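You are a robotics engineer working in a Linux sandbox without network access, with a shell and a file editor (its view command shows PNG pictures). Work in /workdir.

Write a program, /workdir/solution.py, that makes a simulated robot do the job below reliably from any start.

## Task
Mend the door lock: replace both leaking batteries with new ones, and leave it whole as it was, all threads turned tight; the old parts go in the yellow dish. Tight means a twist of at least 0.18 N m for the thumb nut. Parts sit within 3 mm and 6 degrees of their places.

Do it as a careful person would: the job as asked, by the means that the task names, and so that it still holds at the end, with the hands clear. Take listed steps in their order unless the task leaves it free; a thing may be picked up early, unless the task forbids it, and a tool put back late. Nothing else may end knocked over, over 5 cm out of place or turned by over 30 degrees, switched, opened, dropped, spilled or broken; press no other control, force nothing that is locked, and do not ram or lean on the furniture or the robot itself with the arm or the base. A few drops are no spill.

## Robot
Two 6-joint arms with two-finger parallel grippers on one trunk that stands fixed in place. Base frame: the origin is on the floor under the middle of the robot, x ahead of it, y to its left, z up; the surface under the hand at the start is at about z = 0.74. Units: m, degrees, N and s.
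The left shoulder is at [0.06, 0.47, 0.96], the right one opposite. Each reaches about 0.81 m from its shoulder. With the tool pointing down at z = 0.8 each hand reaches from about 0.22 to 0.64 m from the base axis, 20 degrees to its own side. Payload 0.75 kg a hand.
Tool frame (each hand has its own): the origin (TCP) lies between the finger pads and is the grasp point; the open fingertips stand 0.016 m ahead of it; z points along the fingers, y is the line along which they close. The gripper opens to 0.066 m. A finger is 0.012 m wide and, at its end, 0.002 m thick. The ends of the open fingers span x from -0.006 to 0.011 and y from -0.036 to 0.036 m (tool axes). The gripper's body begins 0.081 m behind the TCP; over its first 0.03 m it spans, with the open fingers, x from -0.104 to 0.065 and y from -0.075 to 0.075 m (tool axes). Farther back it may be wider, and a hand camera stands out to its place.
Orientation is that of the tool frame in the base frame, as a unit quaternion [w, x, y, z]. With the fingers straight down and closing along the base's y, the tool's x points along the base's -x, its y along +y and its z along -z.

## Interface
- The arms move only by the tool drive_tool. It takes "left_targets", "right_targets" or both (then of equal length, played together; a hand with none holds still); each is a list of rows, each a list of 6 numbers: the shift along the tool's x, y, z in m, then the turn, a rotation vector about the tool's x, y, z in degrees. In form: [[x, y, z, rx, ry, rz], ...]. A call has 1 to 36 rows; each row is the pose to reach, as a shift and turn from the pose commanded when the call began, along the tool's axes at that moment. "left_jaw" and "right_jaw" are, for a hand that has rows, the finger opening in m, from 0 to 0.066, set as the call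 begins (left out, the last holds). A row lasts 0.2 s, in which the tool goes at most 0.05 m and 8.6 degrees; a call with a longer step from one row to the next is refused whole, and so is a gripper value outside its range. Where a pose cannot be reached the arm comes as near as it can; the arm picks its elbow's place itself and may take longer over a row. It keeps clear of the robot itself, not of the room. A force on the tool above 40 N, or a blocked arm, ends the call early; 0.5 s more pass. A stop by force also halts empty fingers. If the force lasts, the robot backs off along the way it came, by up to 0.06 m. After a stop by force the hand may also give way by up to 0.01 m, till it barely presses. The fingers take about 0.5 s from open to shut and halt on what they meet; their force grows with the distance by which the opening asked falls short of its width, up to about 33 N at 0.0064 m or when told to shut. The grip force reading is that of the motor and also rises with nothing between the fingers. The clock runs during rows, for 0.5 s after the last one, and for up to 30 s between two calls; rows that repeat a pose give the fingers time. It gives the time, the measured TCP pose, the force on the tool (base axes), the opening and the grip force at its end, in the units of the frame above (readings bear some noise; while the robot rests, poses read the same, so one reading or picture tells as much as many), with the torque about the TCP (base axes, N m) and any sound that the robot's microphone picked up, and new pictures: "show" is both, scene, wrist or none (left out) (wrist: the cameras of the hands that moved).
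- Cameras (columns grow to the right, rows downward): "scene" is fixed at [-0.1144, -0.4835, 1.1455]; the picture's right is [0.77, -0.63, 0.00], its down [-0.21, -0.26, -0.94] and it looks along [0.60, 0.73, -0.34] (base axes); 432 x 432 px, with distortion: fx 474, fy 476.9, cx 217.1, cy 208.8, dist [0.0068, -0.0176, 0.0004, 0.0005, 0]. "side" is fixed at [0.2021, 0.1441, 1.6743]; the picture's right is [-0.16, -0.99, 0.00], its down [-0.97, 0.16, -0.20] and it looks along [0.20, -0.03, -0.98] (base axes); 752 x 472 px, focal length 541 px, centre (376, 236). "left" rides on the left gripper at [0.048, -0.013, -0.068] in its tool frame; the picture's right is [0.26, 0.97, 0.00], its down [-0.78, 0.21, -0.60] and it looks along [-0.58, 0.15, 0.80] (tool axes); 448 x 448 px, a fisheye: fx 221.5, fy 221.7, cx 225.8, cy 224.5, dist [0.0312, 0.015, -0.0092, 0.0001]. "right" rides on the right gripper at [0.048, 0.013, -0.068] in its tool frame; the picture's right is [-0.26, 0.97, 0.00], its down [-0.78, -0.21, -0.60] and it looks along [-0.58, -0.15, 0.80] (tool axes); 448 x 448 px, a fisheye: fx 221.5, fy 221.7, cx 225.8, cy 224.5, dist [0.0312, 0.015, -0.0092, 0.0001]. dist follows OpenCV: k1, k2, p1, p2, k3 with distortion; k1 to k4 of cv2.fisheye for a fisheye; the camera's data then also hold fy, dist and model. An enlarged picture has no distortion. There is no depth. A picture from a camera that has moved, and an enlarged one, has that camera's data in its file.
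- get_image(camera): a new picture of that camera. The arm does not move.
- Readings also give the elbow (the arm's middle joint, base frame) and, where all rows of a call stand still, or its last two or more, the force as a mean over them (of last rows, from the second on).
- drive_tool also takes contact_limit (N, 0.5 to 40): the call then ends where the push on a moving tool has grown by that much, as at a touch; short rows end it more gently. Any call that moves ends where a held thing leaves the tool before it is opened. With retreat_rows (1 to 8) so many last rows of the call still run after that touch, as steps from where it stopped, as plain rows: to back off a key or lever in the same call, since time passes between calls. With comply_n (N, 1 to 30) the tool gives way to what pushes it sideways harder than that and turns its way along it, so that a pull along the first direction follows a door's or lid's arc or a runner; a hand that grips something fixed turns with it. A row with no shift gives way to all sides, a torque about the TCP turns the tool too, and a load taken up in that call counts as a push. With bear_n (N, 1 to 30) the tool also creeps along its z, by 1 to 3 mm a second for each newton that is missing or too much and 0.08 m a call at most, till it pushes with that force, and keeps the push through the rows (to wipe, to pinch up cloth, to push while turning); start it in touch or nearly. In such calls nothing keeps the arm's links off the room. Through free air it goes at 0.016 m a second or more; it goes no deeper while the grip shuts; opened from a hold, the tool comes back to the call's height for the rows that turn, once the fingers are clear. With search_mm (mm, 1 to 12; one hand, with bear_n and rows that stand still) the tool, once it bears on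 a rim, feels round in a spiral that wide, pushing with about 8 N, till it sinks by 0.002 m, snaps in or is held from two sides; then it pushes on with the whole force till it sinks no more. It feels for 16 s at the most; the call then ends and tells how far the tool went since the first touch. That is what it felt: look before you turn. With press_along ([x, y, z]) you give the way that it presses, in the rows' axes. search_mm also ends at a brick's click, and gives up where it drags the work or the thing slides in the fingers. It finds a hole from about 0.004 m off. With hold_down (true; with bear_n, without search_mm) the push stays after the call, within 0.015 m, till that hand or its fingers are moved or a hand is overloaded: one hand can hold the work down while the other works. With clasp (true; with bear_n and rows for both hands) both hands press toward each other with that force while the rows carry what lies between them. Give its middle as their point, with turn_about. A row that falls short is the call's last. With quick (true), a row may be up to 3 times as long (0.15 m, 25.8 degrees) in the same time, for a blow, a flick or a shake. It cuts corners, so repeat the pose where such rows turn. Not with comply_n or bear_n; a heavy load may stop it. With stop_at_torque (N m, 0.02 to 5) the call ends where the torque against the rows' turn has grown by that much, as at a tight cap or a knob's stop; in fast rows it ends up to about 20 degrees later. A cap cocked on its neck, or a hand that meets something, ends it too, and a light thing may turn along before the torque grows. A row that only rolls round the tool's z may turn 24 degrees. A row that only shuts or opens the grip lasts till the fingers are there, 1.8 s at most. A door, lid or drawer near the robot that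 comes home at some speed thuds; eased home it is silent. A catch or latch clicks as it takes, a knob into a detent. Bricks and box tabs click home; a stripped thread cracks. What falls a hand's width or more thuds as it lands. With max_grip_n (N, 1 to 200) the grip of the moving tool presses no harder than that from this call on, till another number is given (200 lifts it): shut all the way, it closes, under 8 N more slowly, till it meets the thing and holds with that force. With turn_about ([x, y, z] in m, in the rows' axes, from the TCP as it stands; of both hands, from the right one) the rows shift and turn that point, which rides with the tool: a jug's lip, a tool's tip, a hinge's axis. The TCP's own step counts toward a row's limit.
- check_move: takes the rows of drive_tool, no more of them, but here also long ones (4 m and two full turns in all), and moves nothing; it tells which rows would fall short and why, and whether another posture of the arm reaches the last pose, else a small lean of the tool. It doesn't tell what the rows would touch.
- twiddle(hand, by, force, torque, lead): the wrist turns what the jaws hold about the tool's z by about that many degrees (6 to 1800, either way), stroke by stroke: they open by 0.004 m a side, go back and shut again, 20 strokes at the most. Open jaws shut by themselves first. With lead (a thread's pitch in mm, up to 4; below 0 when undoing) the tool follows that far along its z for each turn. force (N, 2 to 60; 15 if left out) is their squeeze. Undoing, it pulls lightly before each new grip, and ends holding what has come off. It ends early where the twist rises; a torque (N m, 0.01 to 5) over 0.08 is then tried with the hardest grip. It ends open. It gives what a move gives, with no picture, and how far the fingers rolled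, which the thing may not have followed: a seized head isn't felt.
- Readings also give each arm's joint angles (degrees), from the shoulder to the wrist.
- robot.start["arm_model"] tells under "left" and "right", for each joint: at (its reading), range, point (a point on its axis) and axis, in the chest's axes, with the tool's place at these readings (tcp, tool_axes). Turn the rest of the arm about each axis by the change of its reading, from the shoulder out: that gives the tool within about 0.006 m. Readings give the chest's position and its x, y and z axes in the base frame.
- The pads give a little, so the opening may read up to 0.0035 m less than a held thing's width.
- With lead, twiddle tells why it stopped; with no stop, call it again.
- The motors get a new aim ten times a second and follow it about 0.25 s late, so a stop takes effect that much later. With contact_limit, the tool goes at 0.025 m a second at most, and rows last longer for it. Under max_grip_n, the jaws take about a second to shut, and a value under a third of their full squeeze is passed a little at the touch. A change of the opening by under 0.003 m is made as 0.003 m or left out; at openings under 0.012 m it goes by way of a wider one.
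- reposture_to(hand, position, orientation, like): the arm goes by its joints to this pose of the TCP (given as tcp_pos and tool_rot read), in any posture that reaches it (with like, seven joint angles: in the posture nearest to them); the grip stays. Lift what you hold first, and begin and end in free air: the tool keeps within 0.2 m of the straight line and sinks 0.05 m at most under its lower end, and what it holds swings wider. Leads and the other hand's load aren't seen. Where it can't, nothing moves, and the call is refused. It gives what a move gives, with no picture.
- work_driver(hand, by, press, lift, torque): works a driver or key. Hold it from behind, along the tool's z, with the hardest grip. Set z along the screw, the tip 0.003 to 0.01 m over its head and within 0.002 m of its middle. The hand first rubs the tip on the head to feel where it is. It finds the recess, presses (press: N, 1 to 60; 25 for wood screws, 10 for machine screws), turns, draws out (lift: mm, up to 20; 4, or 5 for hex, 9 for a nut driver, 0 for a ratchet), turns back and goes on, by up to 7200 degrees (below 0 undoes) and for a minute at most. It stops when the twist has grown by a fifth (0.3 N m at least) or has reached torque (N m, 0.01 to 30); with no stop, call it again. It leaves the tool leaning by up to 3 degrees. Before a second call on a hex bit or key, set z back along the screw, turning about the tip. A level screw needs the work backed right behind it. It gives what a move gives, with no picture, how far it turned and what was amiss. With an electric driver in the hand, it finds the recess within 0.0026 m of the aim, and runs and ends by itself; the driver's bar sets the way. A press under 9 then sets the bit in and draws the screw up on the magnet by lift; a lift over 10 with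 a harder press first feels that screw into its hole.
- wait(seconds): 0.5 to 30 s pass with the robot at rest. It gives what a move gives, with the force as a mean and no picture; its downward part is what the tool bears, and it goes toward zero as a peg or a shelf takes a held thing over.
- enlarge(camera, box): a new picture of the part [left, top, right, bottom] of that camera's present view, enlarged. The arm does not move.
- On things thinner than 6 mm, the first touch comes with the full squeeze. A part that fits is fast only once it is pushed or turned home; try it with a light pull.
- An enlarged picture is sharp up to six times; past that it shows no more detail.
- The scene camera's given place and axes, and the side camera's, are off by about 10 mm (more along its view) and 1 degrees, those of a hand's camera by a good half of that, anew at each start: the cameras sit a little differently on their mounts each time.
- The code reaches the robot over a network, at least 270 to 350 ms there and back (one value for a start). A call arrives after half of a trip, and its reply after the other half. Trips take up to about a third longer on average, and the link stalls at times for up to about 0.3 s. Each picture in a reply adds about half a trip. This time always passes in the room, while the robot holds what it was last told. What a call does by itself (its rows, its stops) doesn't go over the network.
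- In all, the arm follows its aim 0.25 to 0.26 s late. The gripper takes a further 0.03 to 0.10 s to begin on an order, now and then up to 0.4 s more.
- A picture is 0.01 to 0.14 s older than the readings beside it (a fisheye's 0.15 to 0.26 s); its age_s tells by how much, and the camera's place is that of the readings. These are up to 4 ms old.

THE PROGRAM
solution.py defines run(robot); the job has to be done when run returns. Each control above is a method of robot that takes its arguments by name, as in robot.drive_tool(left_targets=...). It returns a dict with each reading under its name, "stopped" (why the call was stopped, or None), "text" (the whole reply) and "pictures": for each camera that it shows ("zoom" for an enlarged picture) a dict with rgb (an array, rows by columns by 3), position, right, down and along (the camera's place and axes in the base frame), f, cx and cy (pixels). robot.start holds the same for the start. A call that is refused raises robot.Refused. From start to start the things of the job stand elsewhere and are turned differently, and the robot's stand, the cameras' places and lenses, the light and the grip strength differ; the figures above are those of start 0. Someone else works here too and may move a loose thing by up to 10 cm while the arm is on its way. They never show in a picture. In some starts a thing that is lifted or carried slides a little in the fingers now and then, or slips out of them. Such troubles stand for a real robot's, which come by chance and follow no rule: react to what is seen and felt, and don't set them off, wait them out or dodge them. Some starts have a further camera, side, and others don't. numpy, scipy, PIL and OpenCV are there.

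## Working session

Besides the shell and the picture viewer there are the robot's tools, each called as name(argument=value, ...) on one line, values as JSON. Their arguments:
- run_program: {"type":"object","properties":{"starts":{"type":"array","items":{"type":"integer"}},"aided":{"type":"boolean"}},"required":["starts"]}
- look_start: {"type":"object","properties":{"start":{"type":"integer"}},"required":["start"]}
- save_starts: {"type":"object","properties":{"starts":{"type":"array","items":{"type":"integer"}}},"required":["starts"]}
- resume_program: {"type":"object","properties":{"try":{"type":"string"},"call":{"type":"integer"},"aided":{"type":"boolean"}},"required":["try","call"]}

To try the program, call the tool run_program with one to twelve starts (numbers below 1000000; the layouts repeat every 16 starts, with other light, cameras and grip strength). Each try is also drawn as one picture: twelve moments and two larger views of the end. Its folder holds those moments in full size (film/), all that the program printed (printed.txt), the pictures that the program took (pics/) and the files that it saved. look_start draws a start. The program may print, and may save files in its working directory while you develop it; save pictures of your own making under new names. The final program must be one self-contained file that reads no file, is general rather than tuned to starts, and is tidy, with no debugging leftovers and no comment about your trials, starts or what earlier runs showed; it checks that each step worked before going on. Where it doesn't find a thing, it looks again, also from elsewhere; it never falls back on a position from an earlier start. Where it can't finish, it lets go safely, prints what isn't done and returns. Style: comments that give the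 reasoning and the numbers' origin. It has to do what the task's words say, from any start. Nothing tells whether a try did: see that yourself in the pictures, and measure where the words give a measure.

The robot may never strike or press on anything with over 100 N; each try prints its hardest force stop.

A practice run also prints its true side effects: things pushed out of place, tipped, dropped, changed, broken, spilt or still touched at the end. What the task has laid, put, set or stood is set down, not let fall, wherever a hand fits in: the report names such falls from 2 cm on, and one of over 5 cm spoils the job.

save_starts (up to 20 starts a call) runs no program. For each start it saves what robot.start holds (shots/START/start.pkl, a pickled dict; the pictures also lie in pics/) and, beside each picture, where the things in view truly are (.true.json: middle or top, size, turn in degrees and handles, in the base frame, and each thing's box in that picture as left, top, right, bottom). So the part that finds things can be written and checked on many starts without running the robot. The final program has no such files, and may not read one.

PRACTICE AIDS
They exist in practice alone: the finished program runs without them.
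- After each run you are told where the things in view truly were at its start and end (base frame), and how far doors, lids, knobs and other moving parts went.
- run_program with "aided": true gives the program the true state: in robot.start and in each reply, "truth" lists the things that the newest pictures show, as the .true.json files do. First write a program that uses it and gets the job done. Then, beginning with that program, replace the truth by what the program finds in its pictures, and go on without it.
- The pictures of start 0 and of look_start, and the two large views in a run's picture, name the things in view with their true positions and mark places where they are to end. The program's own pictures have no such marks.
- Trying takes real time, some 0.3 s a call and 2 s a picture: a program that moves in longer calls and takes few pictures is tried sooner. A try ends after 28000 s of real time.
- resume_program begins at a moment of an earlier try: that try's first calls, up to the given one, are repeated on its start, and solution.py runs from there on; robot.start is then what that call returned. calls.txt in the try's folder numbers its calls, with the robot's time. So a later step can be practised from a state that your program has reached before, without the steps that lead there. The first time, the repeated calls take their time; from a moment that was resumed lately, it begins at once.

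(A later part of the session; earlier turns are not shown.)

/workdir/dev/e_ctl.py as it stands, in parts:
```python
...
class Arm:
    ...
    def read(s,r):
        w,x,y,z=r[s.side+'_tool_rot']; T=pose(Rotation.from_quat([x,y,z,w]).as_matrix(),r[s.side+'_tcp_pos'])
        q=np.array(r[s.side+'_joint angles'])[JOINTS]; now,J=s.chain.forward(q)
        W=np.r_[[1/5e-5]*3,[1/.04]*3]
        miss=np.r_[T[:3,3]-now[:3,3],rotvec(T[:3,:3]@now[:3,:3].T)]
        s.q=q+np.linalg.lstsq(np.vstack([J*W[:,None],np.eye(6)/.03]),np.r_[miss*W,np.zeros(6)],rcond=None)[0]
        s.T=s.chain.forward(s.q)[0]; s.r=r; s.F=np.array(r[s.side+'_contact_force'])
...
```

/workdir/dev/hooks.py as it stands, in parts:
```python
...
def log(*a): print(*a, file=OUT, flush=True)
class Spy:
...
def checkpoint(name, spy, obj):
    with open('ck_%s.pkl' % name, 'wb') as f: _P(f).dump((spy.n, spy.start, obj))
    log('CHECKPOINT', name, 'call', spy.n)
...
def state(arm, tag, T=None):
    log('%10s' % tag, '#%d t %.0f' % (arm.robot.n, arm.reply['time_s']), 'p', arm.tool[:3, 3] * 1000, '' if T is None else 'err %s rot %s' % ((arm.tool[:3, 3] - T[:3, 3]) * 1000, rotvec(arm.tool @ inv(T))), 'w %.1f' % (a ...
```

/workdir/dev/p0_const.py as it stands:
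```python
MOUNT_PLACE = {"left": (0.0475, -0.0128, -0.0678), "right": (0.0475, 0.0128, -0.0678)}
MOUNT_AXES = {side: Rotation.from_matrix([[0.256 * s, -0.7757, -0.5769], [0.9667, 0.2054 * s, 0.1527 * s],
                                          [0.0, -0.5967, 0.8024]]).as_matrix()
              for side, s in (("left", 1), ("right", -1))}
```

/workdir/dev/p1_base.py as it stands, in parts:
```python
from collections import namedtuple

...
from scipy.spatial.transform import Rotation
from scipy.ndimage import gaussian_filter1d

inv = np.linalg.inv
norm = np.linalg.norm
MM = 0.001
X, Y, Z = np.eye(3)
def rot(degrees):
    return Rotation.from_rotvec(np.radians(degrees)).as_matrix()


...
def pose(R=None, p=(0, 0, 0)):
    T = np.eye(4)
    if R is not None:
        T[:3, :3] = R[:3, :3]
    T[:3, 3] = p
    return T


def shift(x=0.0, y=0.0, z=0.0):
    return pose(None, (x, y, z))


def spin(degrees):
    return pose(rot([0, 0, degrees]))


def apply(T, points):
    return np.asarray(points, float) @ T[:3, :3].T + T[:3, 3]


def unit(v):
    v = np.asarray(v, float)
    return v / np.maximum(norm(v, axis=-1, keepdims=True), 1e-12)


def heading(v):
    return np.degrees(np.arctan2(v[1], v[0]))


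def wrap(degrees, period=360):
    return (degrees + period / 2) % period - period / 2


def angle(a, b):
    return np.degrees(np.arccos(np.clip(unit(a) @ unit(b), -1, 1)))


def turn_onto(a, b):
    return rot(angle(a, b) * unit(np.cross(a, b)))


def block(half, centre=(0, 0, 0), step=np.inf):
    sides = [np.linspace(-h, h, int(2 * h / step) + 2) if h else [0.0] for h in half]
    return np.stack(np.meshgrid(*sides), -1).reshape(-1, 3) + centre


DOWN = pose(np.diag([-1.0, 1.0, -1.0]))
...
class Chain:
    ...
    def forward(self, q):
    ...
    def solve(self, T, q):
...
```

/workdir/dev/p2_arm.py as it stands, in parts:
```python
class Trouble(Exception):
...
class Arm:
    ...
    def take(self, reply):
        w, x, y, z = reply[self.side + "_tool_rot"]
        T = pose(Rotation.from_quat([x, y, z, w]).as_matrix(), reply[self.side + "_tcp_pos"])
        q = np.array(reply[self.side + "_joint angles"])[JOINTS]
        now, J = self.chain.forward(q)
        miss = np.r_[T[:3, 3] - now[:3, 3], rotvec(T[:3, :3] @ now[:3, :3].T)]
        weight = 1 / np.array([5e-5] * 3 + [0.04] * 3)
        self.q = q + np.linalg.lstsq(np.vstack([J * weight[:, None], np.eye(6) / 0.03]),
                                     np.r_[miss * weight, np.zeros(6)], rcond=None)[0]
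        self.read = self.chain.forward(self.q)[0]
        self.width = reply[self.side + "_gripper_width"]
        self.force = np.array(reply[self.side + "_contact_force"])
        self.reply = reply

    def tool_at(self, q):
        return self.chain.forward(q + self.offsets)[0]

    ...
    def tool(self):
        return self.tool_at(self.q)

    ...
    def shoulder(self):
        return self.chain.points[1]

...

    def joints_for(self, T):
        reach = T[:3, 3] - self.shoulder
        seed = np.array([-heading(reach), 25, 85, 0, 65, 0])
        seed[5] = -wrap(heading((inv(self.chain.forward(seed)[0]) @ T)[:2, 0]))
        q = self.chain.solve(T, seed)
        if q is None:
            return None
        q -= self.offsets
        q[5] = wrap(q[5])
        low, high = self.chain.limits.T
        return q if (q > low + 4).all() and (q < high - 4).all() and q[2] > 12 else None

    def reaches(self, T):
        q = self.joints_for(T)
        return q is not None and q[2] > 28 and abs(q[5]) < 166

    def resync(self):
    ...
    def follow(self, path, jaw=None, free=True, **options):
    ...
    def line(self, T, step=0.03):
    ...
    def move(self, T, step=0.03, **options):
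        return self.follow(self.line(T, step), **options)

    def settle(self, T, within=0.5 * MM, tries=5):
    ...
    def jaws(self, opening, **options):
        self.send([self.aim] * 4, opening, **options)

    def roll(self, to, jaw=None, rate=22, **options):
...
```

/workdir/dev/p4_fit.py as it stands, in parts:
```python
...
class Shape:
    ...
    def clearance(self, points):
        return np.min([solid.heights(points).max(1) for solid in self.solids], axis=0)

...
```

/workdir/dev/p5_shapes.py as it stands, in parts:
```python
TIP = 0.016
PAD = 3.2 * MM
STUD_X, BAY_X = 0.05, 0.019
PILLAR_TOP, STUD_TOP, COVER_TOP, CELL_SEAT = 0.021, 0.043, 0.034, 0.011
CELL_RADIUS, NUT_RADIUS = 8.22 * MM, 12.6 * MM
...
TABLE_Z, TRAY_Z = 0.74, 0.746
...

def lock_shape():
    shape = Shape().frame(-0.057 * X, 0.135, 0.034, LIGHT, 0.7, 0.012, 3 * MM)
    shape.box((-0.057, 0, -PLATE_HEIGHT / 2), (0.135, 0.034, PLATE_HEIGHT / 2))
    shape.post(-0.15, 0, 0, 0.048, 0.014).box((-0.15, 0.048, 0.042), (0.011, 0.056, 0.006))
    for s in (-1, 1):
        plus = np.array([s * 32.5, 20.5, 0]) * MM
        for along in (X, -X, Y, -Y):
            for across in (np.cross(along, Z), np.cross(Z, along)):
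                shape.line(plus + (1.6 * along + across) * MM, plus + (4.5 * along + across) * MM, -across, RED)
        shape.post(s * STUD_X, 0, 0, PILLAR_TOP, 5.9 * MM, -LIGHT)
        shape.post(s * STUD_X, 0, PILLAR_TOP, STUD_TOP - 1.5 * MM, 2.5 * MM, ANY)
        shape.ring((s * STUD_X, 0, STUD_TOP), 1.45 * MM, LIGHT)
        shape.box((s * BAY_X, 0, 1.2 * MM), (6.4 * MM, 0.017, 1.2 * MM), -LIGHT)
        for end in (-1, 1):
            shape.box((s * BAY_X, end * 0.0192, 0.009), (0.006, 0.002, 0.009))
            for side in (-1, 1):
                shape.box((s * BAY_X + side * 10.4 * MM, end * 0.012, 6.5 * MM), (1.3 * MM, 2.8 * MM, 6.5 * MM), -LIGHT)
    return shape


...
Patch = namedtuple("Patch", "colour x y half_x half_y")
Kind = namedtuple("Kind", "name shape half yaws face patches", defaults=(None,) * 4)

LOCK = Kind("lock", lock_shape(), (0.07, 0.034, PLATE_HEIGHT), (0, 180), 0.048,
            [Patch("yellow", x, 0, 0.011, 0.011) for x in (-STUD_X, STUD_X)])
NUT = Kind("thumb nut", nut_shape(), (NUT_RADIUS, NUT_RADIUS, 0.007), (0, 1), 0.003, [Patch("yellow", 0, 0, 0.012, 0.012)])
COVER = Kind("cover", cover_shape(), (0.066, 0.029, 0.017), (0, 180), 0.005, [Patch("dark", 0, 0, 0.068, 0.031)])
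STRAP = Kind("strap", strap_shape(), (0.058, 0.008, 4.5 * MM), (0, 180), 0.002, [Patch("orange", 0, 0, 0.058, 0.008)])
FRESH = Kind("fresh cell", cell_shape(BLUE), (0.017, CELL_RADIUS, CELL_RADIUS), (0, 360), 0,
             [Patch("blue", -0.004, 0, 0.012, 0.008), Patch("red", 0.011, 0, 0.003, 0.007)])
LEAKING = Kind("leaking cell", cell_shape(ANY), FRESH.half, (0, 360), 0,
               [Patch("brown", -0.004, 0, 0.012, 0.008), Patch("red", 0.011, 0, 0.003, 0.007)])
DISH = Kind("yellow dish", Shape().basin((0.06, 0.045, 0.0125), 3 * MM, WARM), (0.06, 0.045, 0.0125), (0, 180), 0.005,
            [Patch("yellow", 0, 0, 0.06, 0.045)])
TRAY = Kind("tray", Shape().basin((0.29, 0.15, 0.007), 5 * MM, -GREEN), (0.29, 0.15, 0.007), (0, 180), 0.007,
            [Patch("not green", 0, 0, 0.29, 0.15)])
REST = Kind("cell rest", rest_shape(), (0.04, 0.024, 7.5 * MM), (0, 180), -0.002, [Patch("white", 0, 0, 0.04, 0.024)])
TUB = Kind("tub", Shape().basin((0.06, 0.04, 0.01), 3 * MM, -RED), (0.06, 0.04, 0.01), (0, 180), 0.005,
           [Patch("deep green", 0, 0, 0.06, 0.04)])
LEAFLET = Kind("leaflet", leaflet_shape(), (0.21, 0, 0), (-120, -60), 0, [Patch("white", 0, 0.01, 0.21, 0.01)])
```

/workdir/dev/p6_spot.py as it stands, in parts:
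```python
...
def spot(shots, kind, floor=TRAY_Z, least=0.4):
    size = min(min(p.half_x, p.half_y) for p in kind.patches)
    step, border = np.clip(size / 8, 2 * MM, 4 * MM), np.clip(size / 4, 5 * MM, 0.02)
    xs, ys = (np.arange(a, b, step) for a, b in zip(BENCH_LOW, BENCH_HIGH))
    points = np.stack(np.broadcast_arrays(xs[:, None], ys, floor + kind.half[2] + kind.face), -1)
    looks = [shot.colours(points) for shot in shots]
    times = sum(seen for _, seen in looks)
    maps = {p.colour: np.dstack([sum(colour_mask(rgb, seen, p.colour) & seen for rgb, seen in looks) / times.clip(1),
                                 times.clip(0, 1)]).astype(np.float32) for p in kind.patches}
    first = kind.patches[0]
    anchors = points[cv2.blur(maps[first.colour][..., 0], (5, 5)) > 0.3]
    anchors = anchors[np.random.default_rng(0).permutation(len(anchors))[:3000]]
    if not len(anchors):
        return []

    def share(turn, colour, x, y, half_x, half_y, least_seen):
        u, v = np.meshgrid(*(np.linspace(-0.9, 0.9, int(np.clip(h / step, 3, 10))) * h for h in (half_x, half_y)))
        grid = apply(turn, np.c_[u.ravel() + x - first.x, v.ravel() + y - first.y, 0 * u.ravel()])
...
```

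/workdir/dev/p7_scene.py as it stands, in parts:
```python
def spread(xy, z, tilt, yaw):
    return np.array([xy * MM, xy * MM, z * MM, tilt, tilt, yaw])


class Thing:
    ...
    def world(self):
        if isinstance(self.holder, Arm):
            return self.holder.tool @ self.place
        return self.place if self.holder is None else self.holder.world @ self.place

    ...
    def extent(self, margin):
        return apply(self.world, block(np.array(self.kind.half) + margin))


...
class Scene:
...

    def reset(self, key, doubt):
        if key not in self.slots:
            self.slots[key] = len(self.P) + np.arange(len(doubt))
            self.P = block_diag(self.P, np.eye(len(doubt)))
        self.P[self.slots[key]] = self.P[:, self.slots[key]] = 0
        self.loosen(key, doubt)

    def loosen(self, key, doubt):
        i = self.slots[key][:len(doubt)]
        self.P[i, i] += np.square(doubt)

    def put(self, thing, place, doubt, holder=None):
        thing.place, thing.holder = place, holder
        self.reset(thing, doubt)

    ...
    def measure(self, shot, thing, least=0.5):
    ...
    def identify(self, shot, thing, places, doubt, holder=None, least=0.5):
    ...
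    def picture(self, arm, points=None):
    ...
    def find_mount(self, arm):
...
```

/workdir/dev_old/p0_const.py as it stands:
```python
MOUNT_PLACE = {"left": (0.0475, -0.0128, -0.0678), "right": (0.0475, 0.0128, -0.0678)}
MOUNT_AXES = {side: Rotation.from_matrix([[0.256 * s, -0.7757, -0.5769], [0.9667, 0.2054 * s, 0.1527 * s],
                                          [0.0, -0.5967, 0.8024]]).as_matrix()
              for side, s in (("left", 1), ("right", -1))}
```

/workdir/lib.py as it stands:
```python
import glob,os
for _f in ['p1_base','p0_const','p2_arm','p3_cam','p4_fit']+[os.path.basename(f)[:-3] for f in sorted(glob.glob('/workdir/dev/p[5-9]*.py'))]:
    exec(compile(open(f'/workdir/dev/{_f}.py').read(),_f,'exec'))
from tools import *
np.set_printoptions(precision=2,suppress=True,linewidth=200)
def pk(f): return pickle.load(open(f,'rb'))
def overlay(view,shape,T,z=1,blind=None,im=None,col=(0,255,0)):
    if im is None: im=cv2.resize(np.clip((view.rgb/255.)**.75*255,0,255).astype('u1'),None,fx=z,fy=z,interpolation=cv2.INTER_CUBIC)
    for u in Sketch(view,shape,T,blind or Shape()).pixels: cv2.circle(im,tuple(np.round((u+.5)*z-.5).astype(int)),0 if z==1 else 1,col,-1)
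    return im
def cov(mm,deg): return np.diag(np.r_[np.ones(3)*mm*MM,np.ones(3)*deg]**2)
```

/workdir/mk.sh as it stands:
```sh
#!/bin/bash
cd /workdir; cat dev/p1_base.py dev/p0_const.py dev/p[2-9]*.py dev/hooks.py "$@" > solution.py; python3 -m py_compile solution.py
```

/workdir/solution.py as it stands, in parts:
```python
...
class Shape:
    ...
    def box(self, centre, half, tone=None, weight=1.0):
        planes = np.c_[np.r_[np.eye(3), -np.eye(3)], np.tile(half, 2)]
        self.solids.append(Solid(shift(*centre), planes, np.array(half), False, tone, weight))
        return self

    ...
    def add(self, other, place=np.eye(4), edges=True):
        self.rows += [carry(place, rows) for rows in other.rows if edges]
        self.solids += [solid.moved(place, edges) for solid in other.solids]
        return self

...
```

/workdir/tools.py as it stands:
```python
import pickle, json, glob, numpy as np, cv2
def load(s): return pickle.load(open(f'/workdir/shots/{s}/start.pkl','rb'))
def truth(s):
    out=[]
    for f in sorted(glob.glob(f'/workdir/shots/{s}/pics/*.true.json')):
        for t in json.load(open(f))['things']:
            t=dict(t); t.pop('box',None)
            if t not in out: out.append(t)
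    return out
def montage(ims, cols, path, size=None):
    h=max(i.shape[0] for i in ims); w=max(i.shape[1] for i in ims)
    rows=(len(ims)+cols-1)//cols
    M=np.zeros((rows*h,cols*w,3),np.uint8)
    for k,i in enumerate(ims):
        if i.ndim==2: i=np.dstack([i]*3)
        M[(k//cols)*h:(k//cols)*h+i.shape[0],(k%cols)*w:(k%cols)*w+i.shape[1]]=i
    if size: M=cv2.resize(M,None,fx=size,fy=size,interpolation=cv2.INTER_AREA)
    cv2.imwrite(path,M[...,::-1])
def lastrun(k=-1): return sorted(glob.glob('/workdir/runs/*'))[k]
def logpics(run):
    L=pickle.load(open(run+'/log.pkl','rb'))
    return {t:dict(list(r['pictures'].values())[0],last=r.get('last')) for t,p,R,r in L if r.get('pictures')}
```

```bash
cd /workdir; python3 - <<'E'
from lib import *
st=load(0)
class Rb: start=st
a=Arm(Rb,'left')
for lean,r in((0,.56),(0,.58),(0,.588),(0,.6),(0,.61),(30,.66),(30,.68),(30,.69),(30,.70)):
    d=unit([1,-1,0]); T=pose(rot(lean*np.cross(d,Z)),a.shoulder*[1,1,0]+r*d+[0,0,.758])@DOWN
    print(lean,r,a.chain.solve(T,[45,25,85,0,65,0]))
E
```

```text
0 0.56 [44.99 56.82 56.06  0.04 67.15 44.93]
0 0.58 [44.99 62.4  44.77  0.04 72.87 44.93]
0 0.588 [44.99 65.22 39.06  0.04 75.76 44.93]
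0 0.6 [44.99 71.15 27.07  0.04 81.81 44.94]
0 0.61 None
30 0.66 [44.99 59.77 55.62  0.07 34.65 44.89]
30 0.68 [44.99 65.31 44.21  0.06 40.51 44.9 ]
30 0.69 [44.99 68.96 36.73  0.05 44.34 44.91]
30 0.7 [44.99 74.28 25.9   0.05 49.86 44.91]
```

```bash
cd /workdir; python3 - <<'E'
s=open('dev/p2_arm.py').read()
s=s.replace("def joints_for(self, T):","def joints_for(self, T, margin=1.5):")
s=s.replace("(q > low + 4).all() and (q < high - 4).all() and q[2] > 12 else None","(q > low + margin).all() and (q < high - margin).all() else None")
s=s.replace('''        q = self.joints_for(T)
        return q is not None and q[2] > 28 and abs(q[5]) < 166
''','''        q = self.joints_for(T, 4)
        return q is not None and abs(q[5]) < 166

    def outward(self, point):
        return unit((point - self.shoulder) * [1, 1, 0])

    def lean(self, point, degrees):
        return shift(*point) @ pose(rot(degrees * np.cross(self.outward(point), Z))) @ shift(*-point)
''')
s=s.replace('''        self.reply = reply
''','''        self.twist = self.read[:3, 2] @ reply[self.side + "_moment"]
        self.reply = reply
''')
open('dev/p2_arm.py','w').write(s)
s=open('dev/p7_scene.py').read()
s=s.replace('''    def reset(self, key, doubt):
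''','''    def reset(self, key, doubt):
''').replace('''        i = self.slots[key][:len(doubt)]
        self.P[i, i] += np.square(doubt)
''','''        i, root = self.slots[key][:len(doubt)], np.diag(doubt)
        if isinstance(key, Thing):
            root = np.kron(np.eye(2), key.place[:3, :3].T) @ root
        self.P[np.ix_(i, i)] += root @ root.T
''')
open('dev/p7_scene.py','w').write(s)
s=open('dev/p5_shapes.py').read()
s=s.replace('''def lock_shape''','''def finger_points(width):
    return np.array([(x, s * y, TIP - d) for d in np.array([0, 6, 12, 20, 30, 45, 60]) * MM for s in (-1, 1)
                     for x in (-1.75 * MM - 0.139 * d, PAD, 8.4 * MM + 0.211 * d)
                     for y in (width / 2, width / 2 + 1.3 * MM + 0.406 * d)])


BODY = np.vstack([block((0.0845, 0.075, 0), (-0.0195, 0, -0.081), 0.018), block((0.017, 0.03, 0), (0.048, 0, -0.06), 0.018)])
STAND = Shape().box((0, 0, 0.415), (0.17, 0.8, 0.415))


def lock_shape''')
s=s.replace('half yaws face patches", defaults=(None,) * 4)','half yaws face patches bite", defaults=(None,) * 5)')
s=s.replace('[Patch("yellow", 0, 0, 0.012, 0.012)])','[Patch("yellow", 0, 0, 0.012, 0.012)], 5 * MM)')
s=s.replace('[Patch("dark", 0, 0, 0.068, 0.031)])','[Patch("dark", 0, 0, 0.068, 0.031)], 2 * MM)')
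s=s.replace('[Patch("orange", 0, 0, 0.058, 0.008)])','[Patch("orange", 0, 0, 0.058, 0.008)], 3.3 * MM)')
s=s.replace('Patch("red", 0.011, 0, 0.003, 0.007)])','Patch("red", 0.011, 0, 0.003, 0.007)], 6 * MM)')
s+='CELLS = FRESH, LEAKING\n'
open('dev/p5_shapes.py','w').write(s)
E
cat > dev/p8_hands.py <<'E'


class Setback(Trouble):
    pass


Grip = namedtuple("Grip", "arm turn lean slant")

HOVER = 0.045
SLIDE = np.array([1.2 * MM, 0.15 * MM, 1.0 * MM, 0.4, 3.0, 0.4])


def level(T, up=Z):
    side = unit(np.cross(up, T[:3, 0]))
    return pose(np.c_[T[:3, 0], side, np.cross(T[:3, 0], side)], T[:3, 3])


def hull(kind):
    if kind in CELLS:
        return np.array([rot([a, 0, 0]) @ p for a in range(0, 360, 30) for p in block((0.016, 0, 0), CELL_RADIUS * Z, 0.012)])
    if kind is NUT:
        return np.array([rot([0, 0, a]) @ p for a in range(0, 360, 30) for p in block((0, 0, kind.half[2]), NUT_RADIUS * X)])
    return block(kind.half, step=0.012)


class Hands(Scene):
    def __init__(self, robot):
        super().__init__(robot)
        self.lock, self.tray, self.dish = Thing(LOCK), Thing(TRAY), Thing(DISH)
        self.failed_grips = []

    def load(self, arm):
        return next((thing for thing in self.things if thing.holder is arm), None)

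    def obstacles(self, but=None):
        shape = Shape().add(STAND)
        for thing in self.things:
            if thing is not but and not isinstance(thing.holder, Arm):
                shape.add(thing.kind.shape, thing.world, False)
        return shape

    def floor(self, point):
        for basin, thickness in ((self.dish, 4 * MM), (self.tray, 6 * MM)):
            if basin.place is not None and (np.abs(apply(inv(basin.place), point)[:2]) < basin.kind.half[:2]).all():
                return basin.centre[2] - basin.kind.half[2] + thickness
        return TABLE_Z

    def room(self, obstacles, T, opening):
        body = apply(T, BODY)
        return (obstacles.clearance(apply(T, finger_points(opening))).min(),
                min(obstacles.clearance(body).min(), body[:, 2].min() - TRAY_Z))

    def use(self, arm):
        for other in self.arms:
            if other is not arm and norm(other.tool[:3, 3] - self.rest_pose(other)[:3, 3]) > 0.03:
                self.travel(other, self.rest_pose(other))

    @staticmethod
    def rest_pose(arm):
        return shift(0.30, arm.shoulder[1], 1.0) @ DOWN

    def travel(self, arm, T, jaw=None):
        load, obstacles = self.load(arm), self.obstacles()
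        points = np.vstack([finger_points(max(arm.width, jaw or 0)), BODY])
        if load:
            points = np.vstack([points, apply(load.place, hull(load.kind))])
        margin = 0.012 if load else 0.025
        path = [arm.q] + arm.line(T, 0.025)
        lifts = []
        for q in path:
            here, lift = apply(arm.tool_at(q), points), 0.0
            while lift < 0.12 and min(obstacles.clearance(here + lift * Z).min(), here[:, 2].min() + lift - TRAY_Z) < margin:
                lift += 0.005
            lifts.append(lift)
        lifts[0] = lifts[-1] = 0
        raised = [arm.chain.solve(shift(z=lift) @ arm.chain.forward(q)[0], q)
                  for q, lift in zip(path, maximum_filter1d(lifts, 3))]
        self.check(arm, arm.follow([q for q in raised if q is not None] + path[-1:], jaw))

    def check(self, arm, arrived):
        load = self.load(arm)
        if load and arm.width < 6 * MM:
            self.put(load, load.world, spread(20, 20, 20, 20))
            raise Setback("the %s slipped out of the fingers" % load.kind.name)
        if not arrived:
            raise Setback("the %s arm was stopped: %s" % (arm.side, arm.reply["stopped"]))

    def go(self, arm, T, step=0.01):
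        self.check(arm, arm.move(T, step))

    def look(self, arm, thing, margin=0.012):
        return self.measure(self.picture(arm, thing.extent(margin)), thing)

    def see_load(self, shot):
        load = self.load(shot.arm)
        for factor in (1, 4):
            self.loosen(load, SLIDE * factor)
            if self.measure(shot, load, 0.6):
                if load.kind in CELLS:
                    load.place = level(load.place, -Z)
                return
        raise Setback("the %s is not to be seen in the fingers" % load.kind.name)

    def grip_pose(self, thing, grip):
        kind, centre = thing.kind, thing.centre
        body = level(thing.world) if kind in CELLS else thing.world
        down = grip.arm.lean(centre, grip.lean)[:3, :3] @ -Z
        closing = (body @ spin(grip.turn))[:3, 1]
        if grip.slant:
            across = unit(np.cross(body[:3, 0], down))
            closing = across * np.sign(across @ closing)
        down = unit(down - (down @ closing) * closing)
        width = 2 * kind.half[1 if grip.turn % 180 == 0 else 0]
        opening = min(0.066, width + 0.0106)
        T = pose(np.c_[np.cross(closing, down), closing, down], centre) @ shift(0 if kind is NUT else -PAD, 0, kind.bite - TIP)
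        sunk = max(0, min(self.floor(centre), centre[2] - kind.half[2]) - apply(T, finger_points(opening))[:, 2].min())
        return T @ shift(z=-sunk), width, opening, sunk

    def choose_grip(self, thing, wanted, seat=None):
        obstacles, options, cell = self.obstacles(thing), [], thing.kind in CELLS
        turns = range(0, 360, 30) if thing.kind is NUT else (0, 180, 90, 270) if cell and not thing.holder else (0, 180)
        for grip in map(Grip._make, product(self.arms, turns, range(0, 46, 5), (False, True))):
            by_ends = cell and grip.turn % 180 != 0
            if grip.slant and (by_ends or not cell or not grip.lean):
                continue
            T, _, opening, sunk = self.grip_pose(thing, grip)
            cost = (grip.lean / 10 + 3 * (grip.arm is not wanted) + 1.5 * by_ends + 0.3 * grip.slant + 0.8 * sunk / MM
                    + 4 * self.failed_grips.count((thing, grip.arm, grip.turn)))
            if options and cost > min(options, key=first)[0] or not grip.arm.reaches(T):
                continue
            tips, body = self.room(obstacles, T, opening)
            cost += max(0, 3 - tips / MM) + 0.4 * max(0, 12 - body / MM) + abs(grip.arm.joints_for(T)[5]) / 400
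            if seat is not None and not wanted.reaches(seat @ inv(level(thing.world)) @ T):
                cost += 1.5
            if body > 2 * MM and grip.arm.reaches(T @ shift(z=-HOVER)):
                options.append((cost, grip))
        if not options:
            raise Trouble("the %s lies where no hand can take it" % thing.kind.name)
        log('   grip', thing.kind.name, min(options, key=first)[0], min(options, key=first)[1][1:], min(options, key=first)[1].arm.side)
        return min(options, key=first)[1]

    def see_before_grip(self, arm, thing):
        shot = self.picture(arm, (self.lock if thing.holder else thing).extent(0.025))
        if thing.holder and not self.measure(shot, self.lock):
            return False
        return self.measure(shot, thing)

    def close_on(self, thing, grip):
        arm = grip.arm
        T, width, opening, _ = self.grip_pose(thing, grip)
        arm.move(T @ shift(z=-0.02), 0.012, jaw=opening)
        arm.settle(T @ shift(z=-0.02))
        arrived = arm.move(T, 0.005)
        state(arm, 'at grip', T)
        if arrived and (inv(T) @ arm.tool)[2, 3] > -3 * MM:
            arm.jaws(0)
            state(arm, 'shut', T)
            if abs(arm.width + 1 * MM - width) < 3.5 * MM:
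                held = inv(arm.tool) @ thing.world
                R = turn_onto(arm.tool[:3, :3].T @ T[:3, 1], Y) @ held[:3, :3]
                self.put(thing, pose(R, held[:3, 3] * [1, 0, 1]), SLIDE / 2, arm)
                return
            arm.jaws(opening)
        arm.move(T @ shift(z=-HOVER))
        self.failed_grips.append((thing, arm, grip.turn))
        raise Setback("the fingers did not close on the " + thing.kind.name)

    def let_go(self, arm, doubt, holder=None):
        thing = self.load(arm)
        place = thing.world if holder is None else inv(holder.world) @ thing.world
        arm.jaws(min(0.066, arm.width + 0.0115))
        self.put(thing, place, doubt, holder)
        self.go(arm, arm.tool @ shift(z=-HOVER), 0.012)

    def resting_pose(self, arm, spot_, yaw, lean):
        thing = self.load(arm)
        T = arm.lean(spot_, lean) @ shift(*spot_) @ spin(yaw) @ inv(thing.place)
        lowest = apply(T, np.vstack([apply(thing.place, hull(thing.kind)), finger_points(arm.width)]))[:, 2].min()
        return shift(z=self.floor(spot_) - lowest) @ T

    def set_down(self, arm, spots, costs, yaws, leans, room, reachable=lambda T: True):
        thing, obstacles = self.load(arm), self.obstacles()
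        outline, options = hull(thing.kind), []
        for yaw, extra in yaws:
            around = spots[:, None] + apply(spin(yaw), outline[outline[:, 2] < 1e-6] * [1, 1, 0])
            free = np.min([obstacles.clearance(around.reshape(-1, 3) + z * Z).reshape(len(spots), -1).min(1)
                           for z in (4 * MM, 0.058)], axis=0)
            options += [(cost + extra + lean / 10 + 0.1 * max(0, 2 * room - f) / MM, s, yaw, lean)
                        for s, cost, f in zip(spots, costs, free) if f > room for lean in leans]
        for cost, s, yaw, lean in sorted(options, key=first):
            if norm((s - arm.shoulder)[:2]) > 0.72:
                continue
            T = self.resting_pose(arm, s, yaw, lean)
            tips, body = self.room(obstacles, T, min(0.066, arm.width + 0.012))
            if tips > room / 2 and body > 0.01 and arm.reaches(T) and reachable(T @ thing.place):
                log('   set down', thing.kind.name, s, yaw, lean, cost)
                return s, yaw, lean
        return None
E
sed -i 's/^from scipy.ndimage import gaussian_filter1d/from scipy.ndimage import gaussian_filter1d, maximum_filter1d/; s/^from collections import namedtuple/from collections import namedtuple\nfrom itertools import product\nfrom operator import itemgetter/; s/^MM = 0.001/first = itemgetter(0)\nMM = 0.001/' dev/p1_base.py; sed -i 's/first = kind.patches\[0\]/lead = kind.patches[0]/; s/first\.\(colour\|x\|y\)/lead.\1/g' dev/p6_spot.py
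```

```text
(no output)
```

```bash
cd /workdir; python3 - <<'E'
s=open('dev/p8_hands.py').read()
s=s.replace('''                self.put(thing, pose(R, held[:3, 3] * [1, 0, 1]), SLIDE / 2, arm)
''','''                held = pose(R, held[:3, 3] * [1, 0, 1])
                self.put(thing, level(held, -Z) if thing.kind in CELLS else held, SLIDE / 2, arm)
''')
s=s.replace('def set_down(self, arm, spots, costs, yaws, leans, room, reachable=lambda T: True):','def choose_spot(self, arm, spots, costs, yaws, leans, room, suits=lambda T: True):').replace('reachable(T @ thing.place)','suits(T @ thing.place)')
s+='''
    def set_down(self, arm, spot_, yaw, lean, basin=None):
        thing = self.load(arm)
        self.travel(arm, shift(z=0.035 if basin else 0.02) @ self.resting_pose(arm, spot_, yaw, lean))
        self.see_load(self.picture(arm, thing.extent(0.012)))
        if basin:
            before = basin.place
            self.see(self.picture(arm, basin.extent(0.01)), basin)
            spot_ = apply(basin.place @ inv(before), spot_)
        T = self.resting_pose(arm, spot_, yaw, lean)
        self.go(arm, shift(z=0.012) @ T)
        self.go(arm, shift(z=-2.5 * MM) @ T, 0.004)
        state(arm, 'down', T)
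        arm.follow([arm.q])
        self.let_go(arm, spread(0.5, 0.5, 1, 1))
        self.lay_flat(thing, spread(2, 1, 0.5, 4))
        self.see(self.picture(arm, thing.extent(0.025)), thing)

    def lay_flat(self, thing, doubt):
        x, y, _ = thing.centre
        self.put(thing, shift(x, y, self.floor(thing.centre) + thing.kind.half[2]) @ spin(heading(thing.world[:2, 0])), doubt)

    def see(self, shot, thing):
        for doubt in (spread(0.4, 0.05, 0.03, 0.3), spread(4, 0.3, 0.2, 4), spread(12, 0.5, 0.3, 10)):
            self.loosen(thing, doubt * (0.3 if thing.holder else 1))
            if self.measure(shot, thing):
                return
        self.missing.append(thing)
        raise Setback("the %s is not where it was" % thing.kind.name)
'''
s=s.replace("self.failed_grips = []","self.failed_grips, self.missing = [], []")
s=s.replace('''            self.put(load, load.world, spread(20, 20, 20, 20))
''','''            self.lay_flat(load, spread(20, 20, 20, 20))
            self.missing.append(load)
''')
a=s.index('    def look(self'); b=s.index('    def see_load')
s=s[:a]+s[b:]
a=s.index('    def see_before_grip'); b=s.index('    def close_on')
s=s[:a]+s[b:]
open('dev/p8_hands.py','w').write(s)
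E
cat > dev/p9_job.py <<'E'


OUTLOOKS = [(0, 0.36, 0.06, 0), (0, 0.38, 0.28, 0), (0, 0.50, 0.14, 15), (1, 0.36, -0.14, 0), (1, 0.50, -0.08, 15)]
STROKE = 160


class Job(Hands):
    def __init__(self, robot):
        super().__init__(robot)
        self.leaflet, self.rest, self.tub = Thing(LEAFLET), Thing(REST), Thing(TUB)
        self.cover, self.strap = Thing(COVER), Thing(STRAP)
        self.nuts, self.old, self.new = ([Thing(kind), Thing(kind)] for kind in (NUT, LEAKING, FRESH))
        self.seats = {self.cover: shift(z=COVER_TOP / 2), self.strap: shift(z=PILLAR_TOP + 4.5 * MM)}
        for side, nut, old in zip((1, -1), self.nuts, self.old):
            self.seats[nut] = shift(side * STUD_X, 0, COVER_TOP + 7 * MM)
            self.seats[old] = shift(-side * BAY_X, 0, CELL_SEAT) @ spin(90)

    @property
    def worker(self):
        return min(self.arms, key=lambda arm: norm((self.lock.centre - arm.shoulder)[:2]))

    def outlook(self, side, x, y, lean):
        arm, point = self.arms[side], np.array([x, y, 1.0])
        self.use(arm)
        self.travel(arm, arm.lean(point, lean) @ shift(*point) @ DOWN, 0.066)
        return self.picture(arm)

    def candidates(self, shots, thing, least):
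        found = spot(shots, thing.kind, TABLE_Z if thing in (self.tray, self.leaflet, self.tub) else TRAY_Z, least)
        others = [t for t in self.things if t is not thing and t.kind is thing.kind]
        for score, place in found:
            point = place[:3, 3]
            printed = thing is not self.leaflet and self.leaflet in self.things and apply(inv(self.leaflet.place), point)[1] > 0.01
            if not printed and all(norm(point - t.centre) > 0.022 for t in others):
                log('   spot', thing.kind.name, '%.2f' % score, point, '%.0f' % heading(place[:2, 0]))
                yield place

    def survey(self):
        for arm in self.arms:
            if not self.find_mount(arm):
                raise Trouble("the %s hand's camera does not show its fingers" % arm.side)
        shots = []
        for outlook in OUTLOOKS:
            shot = self.outlook(*outlook)
            shots.append(shot)
            for thing, least in ((self.tray, 0.75), (self.leaflet, 0.7), (self.lock, 0.55), (self.dish, 0.7),
                                 (self.rest, 0.75), (self.tub, 0.7), (self.new[0], 0.45), (self.new[1], 0.45)):
                if thing.place is None:
                    for place in self.candidates(shots if thing in (self.tray, self.leaflet) else [shot], thing, least):
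                        if self.confirm(shot, thing, place):
                            break
                elif thing is not self.leaflet:
                    self.measure(shot, thing)

    def confirm(self, shot, thing, place):
        if thing is self.leaflet:
            self.put(thing, place, spread(10, 1, 0.1, 2))
            return True
        if thing is self.lock:
            for part in (self.cover, *self.nuts):
                self.put(part, self.seats[part], spread(0.5, 0.1, 0.1, 0.5) if part is self.cover else spread(0.1, 0.1, 0.1, 0.1), thing)
            if self.identify(shot, thing, [place, place @ spin(180)], spread(8, 0.7, 0.1, 3)):
                return True
            for part in (self.cover, *self.nuts):
                part.place = None
            return False
        doubt = spread(8, 3, 6, 12) if thing.kind in CELLS else spread(10, 1 if thing is self.tray else 0.7, 0.1, 3 if thing is self.tray else 5)
        return self.identify(shot, thing, [place], doubt)

    def fetch(self, thing, wanted, seat=None):
        for back in ((HOVER,) if thing.holder else (0.08, HOVER)):
            grip = self.choose_grip(thing, wanted, seat)
            arm = grip.arm
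            self.use(arm)
            T, _, opening, _ = self.grip_pose(thing, grip)
            self.travel(arm, T @ shift(z=-back), max(opening, 0.05))
            if thing.holder:
                shot = self.picture(arm, self.lock.extent(0.015))
                self.see(shot, self.lock)
            else:
                shot = self.picture(arm, thing.extent(0.06 if back > HOVER else 0.02))
                if back > HOVER:
                    for landmark in (self.tray, self.rest, self.dish):
                        if landmark.place is not None:
                            self.measure(shot, landmark, 0.6)
            self.see(shot, thing)
        return grip

    def unscrew(self, nut):
        arm = self.worker
        grip = self.fetch(nut, arm)
        self.close_on(nut, grip)
        self.put(nut, self.seats[nut], spread(0.1, 0.1, 0.1, 0.1), self.lock)
        for stroke in range(7):
            arm.jaws(0.036)
            arm.roll(-STROKE)
            if stroke:
                self.see(self.picture(arm, self.lock.extent(0.015)), self.lock)
            T = self.grip_pose(nut, grip)[0]
            state(arm, 'back', T)
            arm.settle(pose(turn_onto(arm.tool[:3, 2], T[:3, 2]) @ arm.tool[:3, :3], T[:3, 3]), 0.8 * MM)
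            arm.jaws(0)
            state(arm, 'shut', T)
            if not stroke:
                for _ in range(4):
                    arm.roll(arm.aim[5] + 6, rate=3); log('      twist %.2f lag %.2f' % (arm.twist, arm.aim[5] - arm.q[5]))
            arm.roll(STROKE)
            state(arm, 'turned', T); log('      twist %.2f lag %.2f' % (arm.twist, arm.aim[5] - arm.q[5]))
            nut.place = shift(z=min(5.3 * MM, (stroke + 1) * 0.89 * MM)) @ self.seats[nut]
            self.loosen(nut, spread(0, 0.3, 0, 0))
        held = inv(arm.tool) @ nut.world
        self.put(nut, pose(DOWN, held[:3, 3] * [1, 0, 1]), SLIDE / 2, arm)
        self.go(arm, shift(z=0.018) @ arm.tool, 0.003)
        state(arm, 'lifted'); facts(self)
        return arm

    def take_off(self, thing):
        if thing.kind is NUT:
            arm = self.unscrew(thing)
        else:
            grip = self.fetch(thing, self.worker)
            arm = grip.arm
            self.close_on(thing, grip)
            start = arm.tool
            if thing.kind is LEAKING:
                for z in (0.003, 0.006, 0.009, 0.012):
                    arm.move(shift(z=z) @ start, 0.002, free=False); state(arm, 'pull', start); facts(self)
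                self.loosen(self.lock, spread(2, 0, 0, 1))
            self.go(arm, shift(z=0.05 if thing.kind is COVER else 0.035) @ start, 0.005)
        self.see_load(self.picture(arm, thing.extent(0.012)))
        return arm

    def park(self, arm, taker=None):
        thing = self.load(arm)
        spots = block((0.16, 0.36, 0), (0.39, 0.1, 0), 0.0125)
        spots[:, 2] = [self.floor(s) for s in spots]
        spots = spots[spots[:, 2] < TRAY_Z + 2 * MM]
        away = lambda point: norm((spots - point)[:, :2], axis=1)
        taker = taker or arm
        other = self.arms[arm is self.arms[0]]
        costs = 10 * away(thing.centre) + 3 * (spots[:, 2] < TRAY_Z - 3 * MM) + 60 * (away(taker.shoulder) - 0.55).clip(0)
        if thing.kind not in CELLS:
            costs += 15 * (0.72 - away(other.shoulder)).clip(0)
        for cell in self.new:
            if cell.holder is None and cell.place is not None:
                costs += 25 * (0.15 - away(cell.centre)).clip(0)
        now = heading(thing.world[:2, 0])
        yaws = [(yaw, abs(wrap(yaw - now)) / 180) for yaw in
                (now + np.arange(0, 360, 30) if thing.kind in (NUT, *CELLS) else heading(self.tray.place[:2, 0]) + np.arange(0, 360, 90))]
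        choice = self.choose_spot(arm, spots, costs, yaws, (0, 5, 10, 15) if thing.kind in CELLS else (0,), 0.012)
        if choice is None:
            raise Trouble("there is no room to put down the " + thing.kind.name)
        self.set_down(arm, *choice)

    def discard(self, arm):
        cell = self.load(arm)
        spots = apply(self.dish.place, block((0.04, 0.024, 0), (0, 0, -8.5 * MM), 0.008))
        costs = 10 * norm(spots - self.dish.centre, axis=1)
        now = heading(cell.world[:2, 0])
        choice = self.choose_spot(arm, spots, costs, [(now + turn, abs(turn) / 180) for turn in range(-165, 181, 15)], range(0, 36, 5), 0.006)
        if choice is None:
            raise Trouble("no room in the dish")
        self.set_down(arm, *choice, self.dish)

    def open_up(self):
        for nut in self.nuts:
            self.park(self.take_off(nut))
        self.park(self.take_off(self.cover))
        self.put(self.strap, self.seats[self.strap], spread(0.6, 0.1, 0.1, 0.6), self.lock)
        for old in self.old:
            self.put(old, self.seats[old], spread(0.5, 0.3, 0.5, 1), self.lock)
        self.park(self.take_off(self.strap))

    def empty(self):
        for old in self.old:
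            self.discard(self.take_off(old))
E
cat >> dev/hooks.py <<'E'
def facts(job, names=('door lock',)):
    log('      truth', [(t['name'][:6], t['centre'], t['yaw'], t['tilt']) for t in (job.robot.truth or []) if t['name'] in names and 'centre' in t])
def listing(job):
    for t in job.things: log('   thing', t.kind.name, t.centre * 1000, '%.0f' % heading(t.world[:2, 0]), 'tilt %.1f' % angle(t.world[:3, 2], Z))
    for a in job.arms: log('   offsets', a.offsets)
E
cat > dev/r1.py <<'E'
def run(robot):
    robot=Spy(robot); job=Job(robot)
    try:
        job.survey(); listing(job); checkpoint('survey',robot,job)
        job.open_up(); listing(job); checkpoint('open',robot,job)
        job.empty(); listing(job); checkpoint('empty',robot,job)
    except Trouble as e:
        log('TROUBLE',e); print('TROUBLE',e)
E
./mk.sh dev/r1.py
```

```text
(no output)
```

run_program(starts=[0], aided=true)

```text
start 0: the program crashed; ended at 351 s after 153 calls; force stops 0; side effects: lock cover is still touched; picture: runs/017_start0/film.png
truly, at the start (base frame, m): door lock middle [0.392, 0.184, 0.778], turned -71.0 degrees; battery cover middle [0.379, 0.121, 0.779], turned -71.0 degrees; fresh battery middle [0.541, -0.064, 0.748], turned -31.0 degrees; fresh battery middle [0.456, -0.158, 0.755], turned 121.0 degrees; thumb nut middle [0.363, 0.169, 0.803], turned -71.0 degrees; thumb nut middle [0.395, 0.074, 0.803], turned -71.0 degrees; yellow dish top [0.279, -0.101, 0.75], turned -90.0 degrees; yellow dish middle [0.279, -0.101, 0.758], turned -90.0 degrees; repair tray middle [0.34, 0.093, 0.747], turned -90.0 degrees; cell rest middle [0.414, -0.097, 0.753], turned -90.0 degrees; leaflet middle [0.7, 0.099, 0.873], turned -90.0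 degrees; recycling tub middle [0.468, -0.31, 0.75], turned -90.0 degrees
truly, at the end (base frame, m): door lock middle [0.392, 0.184, 0.778], turned -71.0 degrees; battery strap middle [0.38, 0.121, 0.787], turned -71.0 degrees; battery cover middle [0.379, 0.123, 0.827], turned -71.0 degrees; fresh battery middle [0.541, -0.064, 0.748], turned -31.0 degrees; fresh battery middle [0.456, -0.158, 0.755], turned 121.0 degrees; thumb nut middle [0.437, 0.196, 0.753], turned 1.0 degrees; thumb nut middle [0.459, 0.134, 0.753], turned -3.0 degrees; leaking battery middle [0.373, 0.139, 0.773], turned -71.0 degrees; leaking battery middle [0.386, 0.103, 0.773], turned -71.0 degrees; yellow dish top [0.279, -0.101, 0.75], turned -90.0 degrees; repair tray middle [0.34, 0.093, 0.747], turned -90.0 degrees; cell rest middle [0.414, -0.097, 0.753], turned -90.0 degrees; yellow dish middle [0.279, -0.101, 0.758], turned -90.0 degrees; leaflet middle [0.7, 0.099, 0.873], turned -90.0 degrees; recycling tub middle [0.468, -0.31, 0.75], turned -90.0 degrees
Traceback (most recent call last):
  File "solution.py", line 1308, in run
    job.open_up(); listing(job); checkpoint('open',robot,job)
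    ~~~~~~~~~~~^^
  File "solution.py", line 1224, in open_up
    self.park(self.take_off(self.cover))
    ~~~~~~~~~^^^^^^^^^^^^^^^^^^^^^^^^^^^
  File "solution.py", line 1205, in park
    (now + np.arange(0, 360, 30) if thing.kind in (NUT, *CELLS) else heading(self.tray.place[:2, 0]) + np.arange(0, 360, 90))]
                                                                             ~~~~~~~~~~~~~~~^^^^^^^
TypeError: 'NoneType' object is not subscriptable
```

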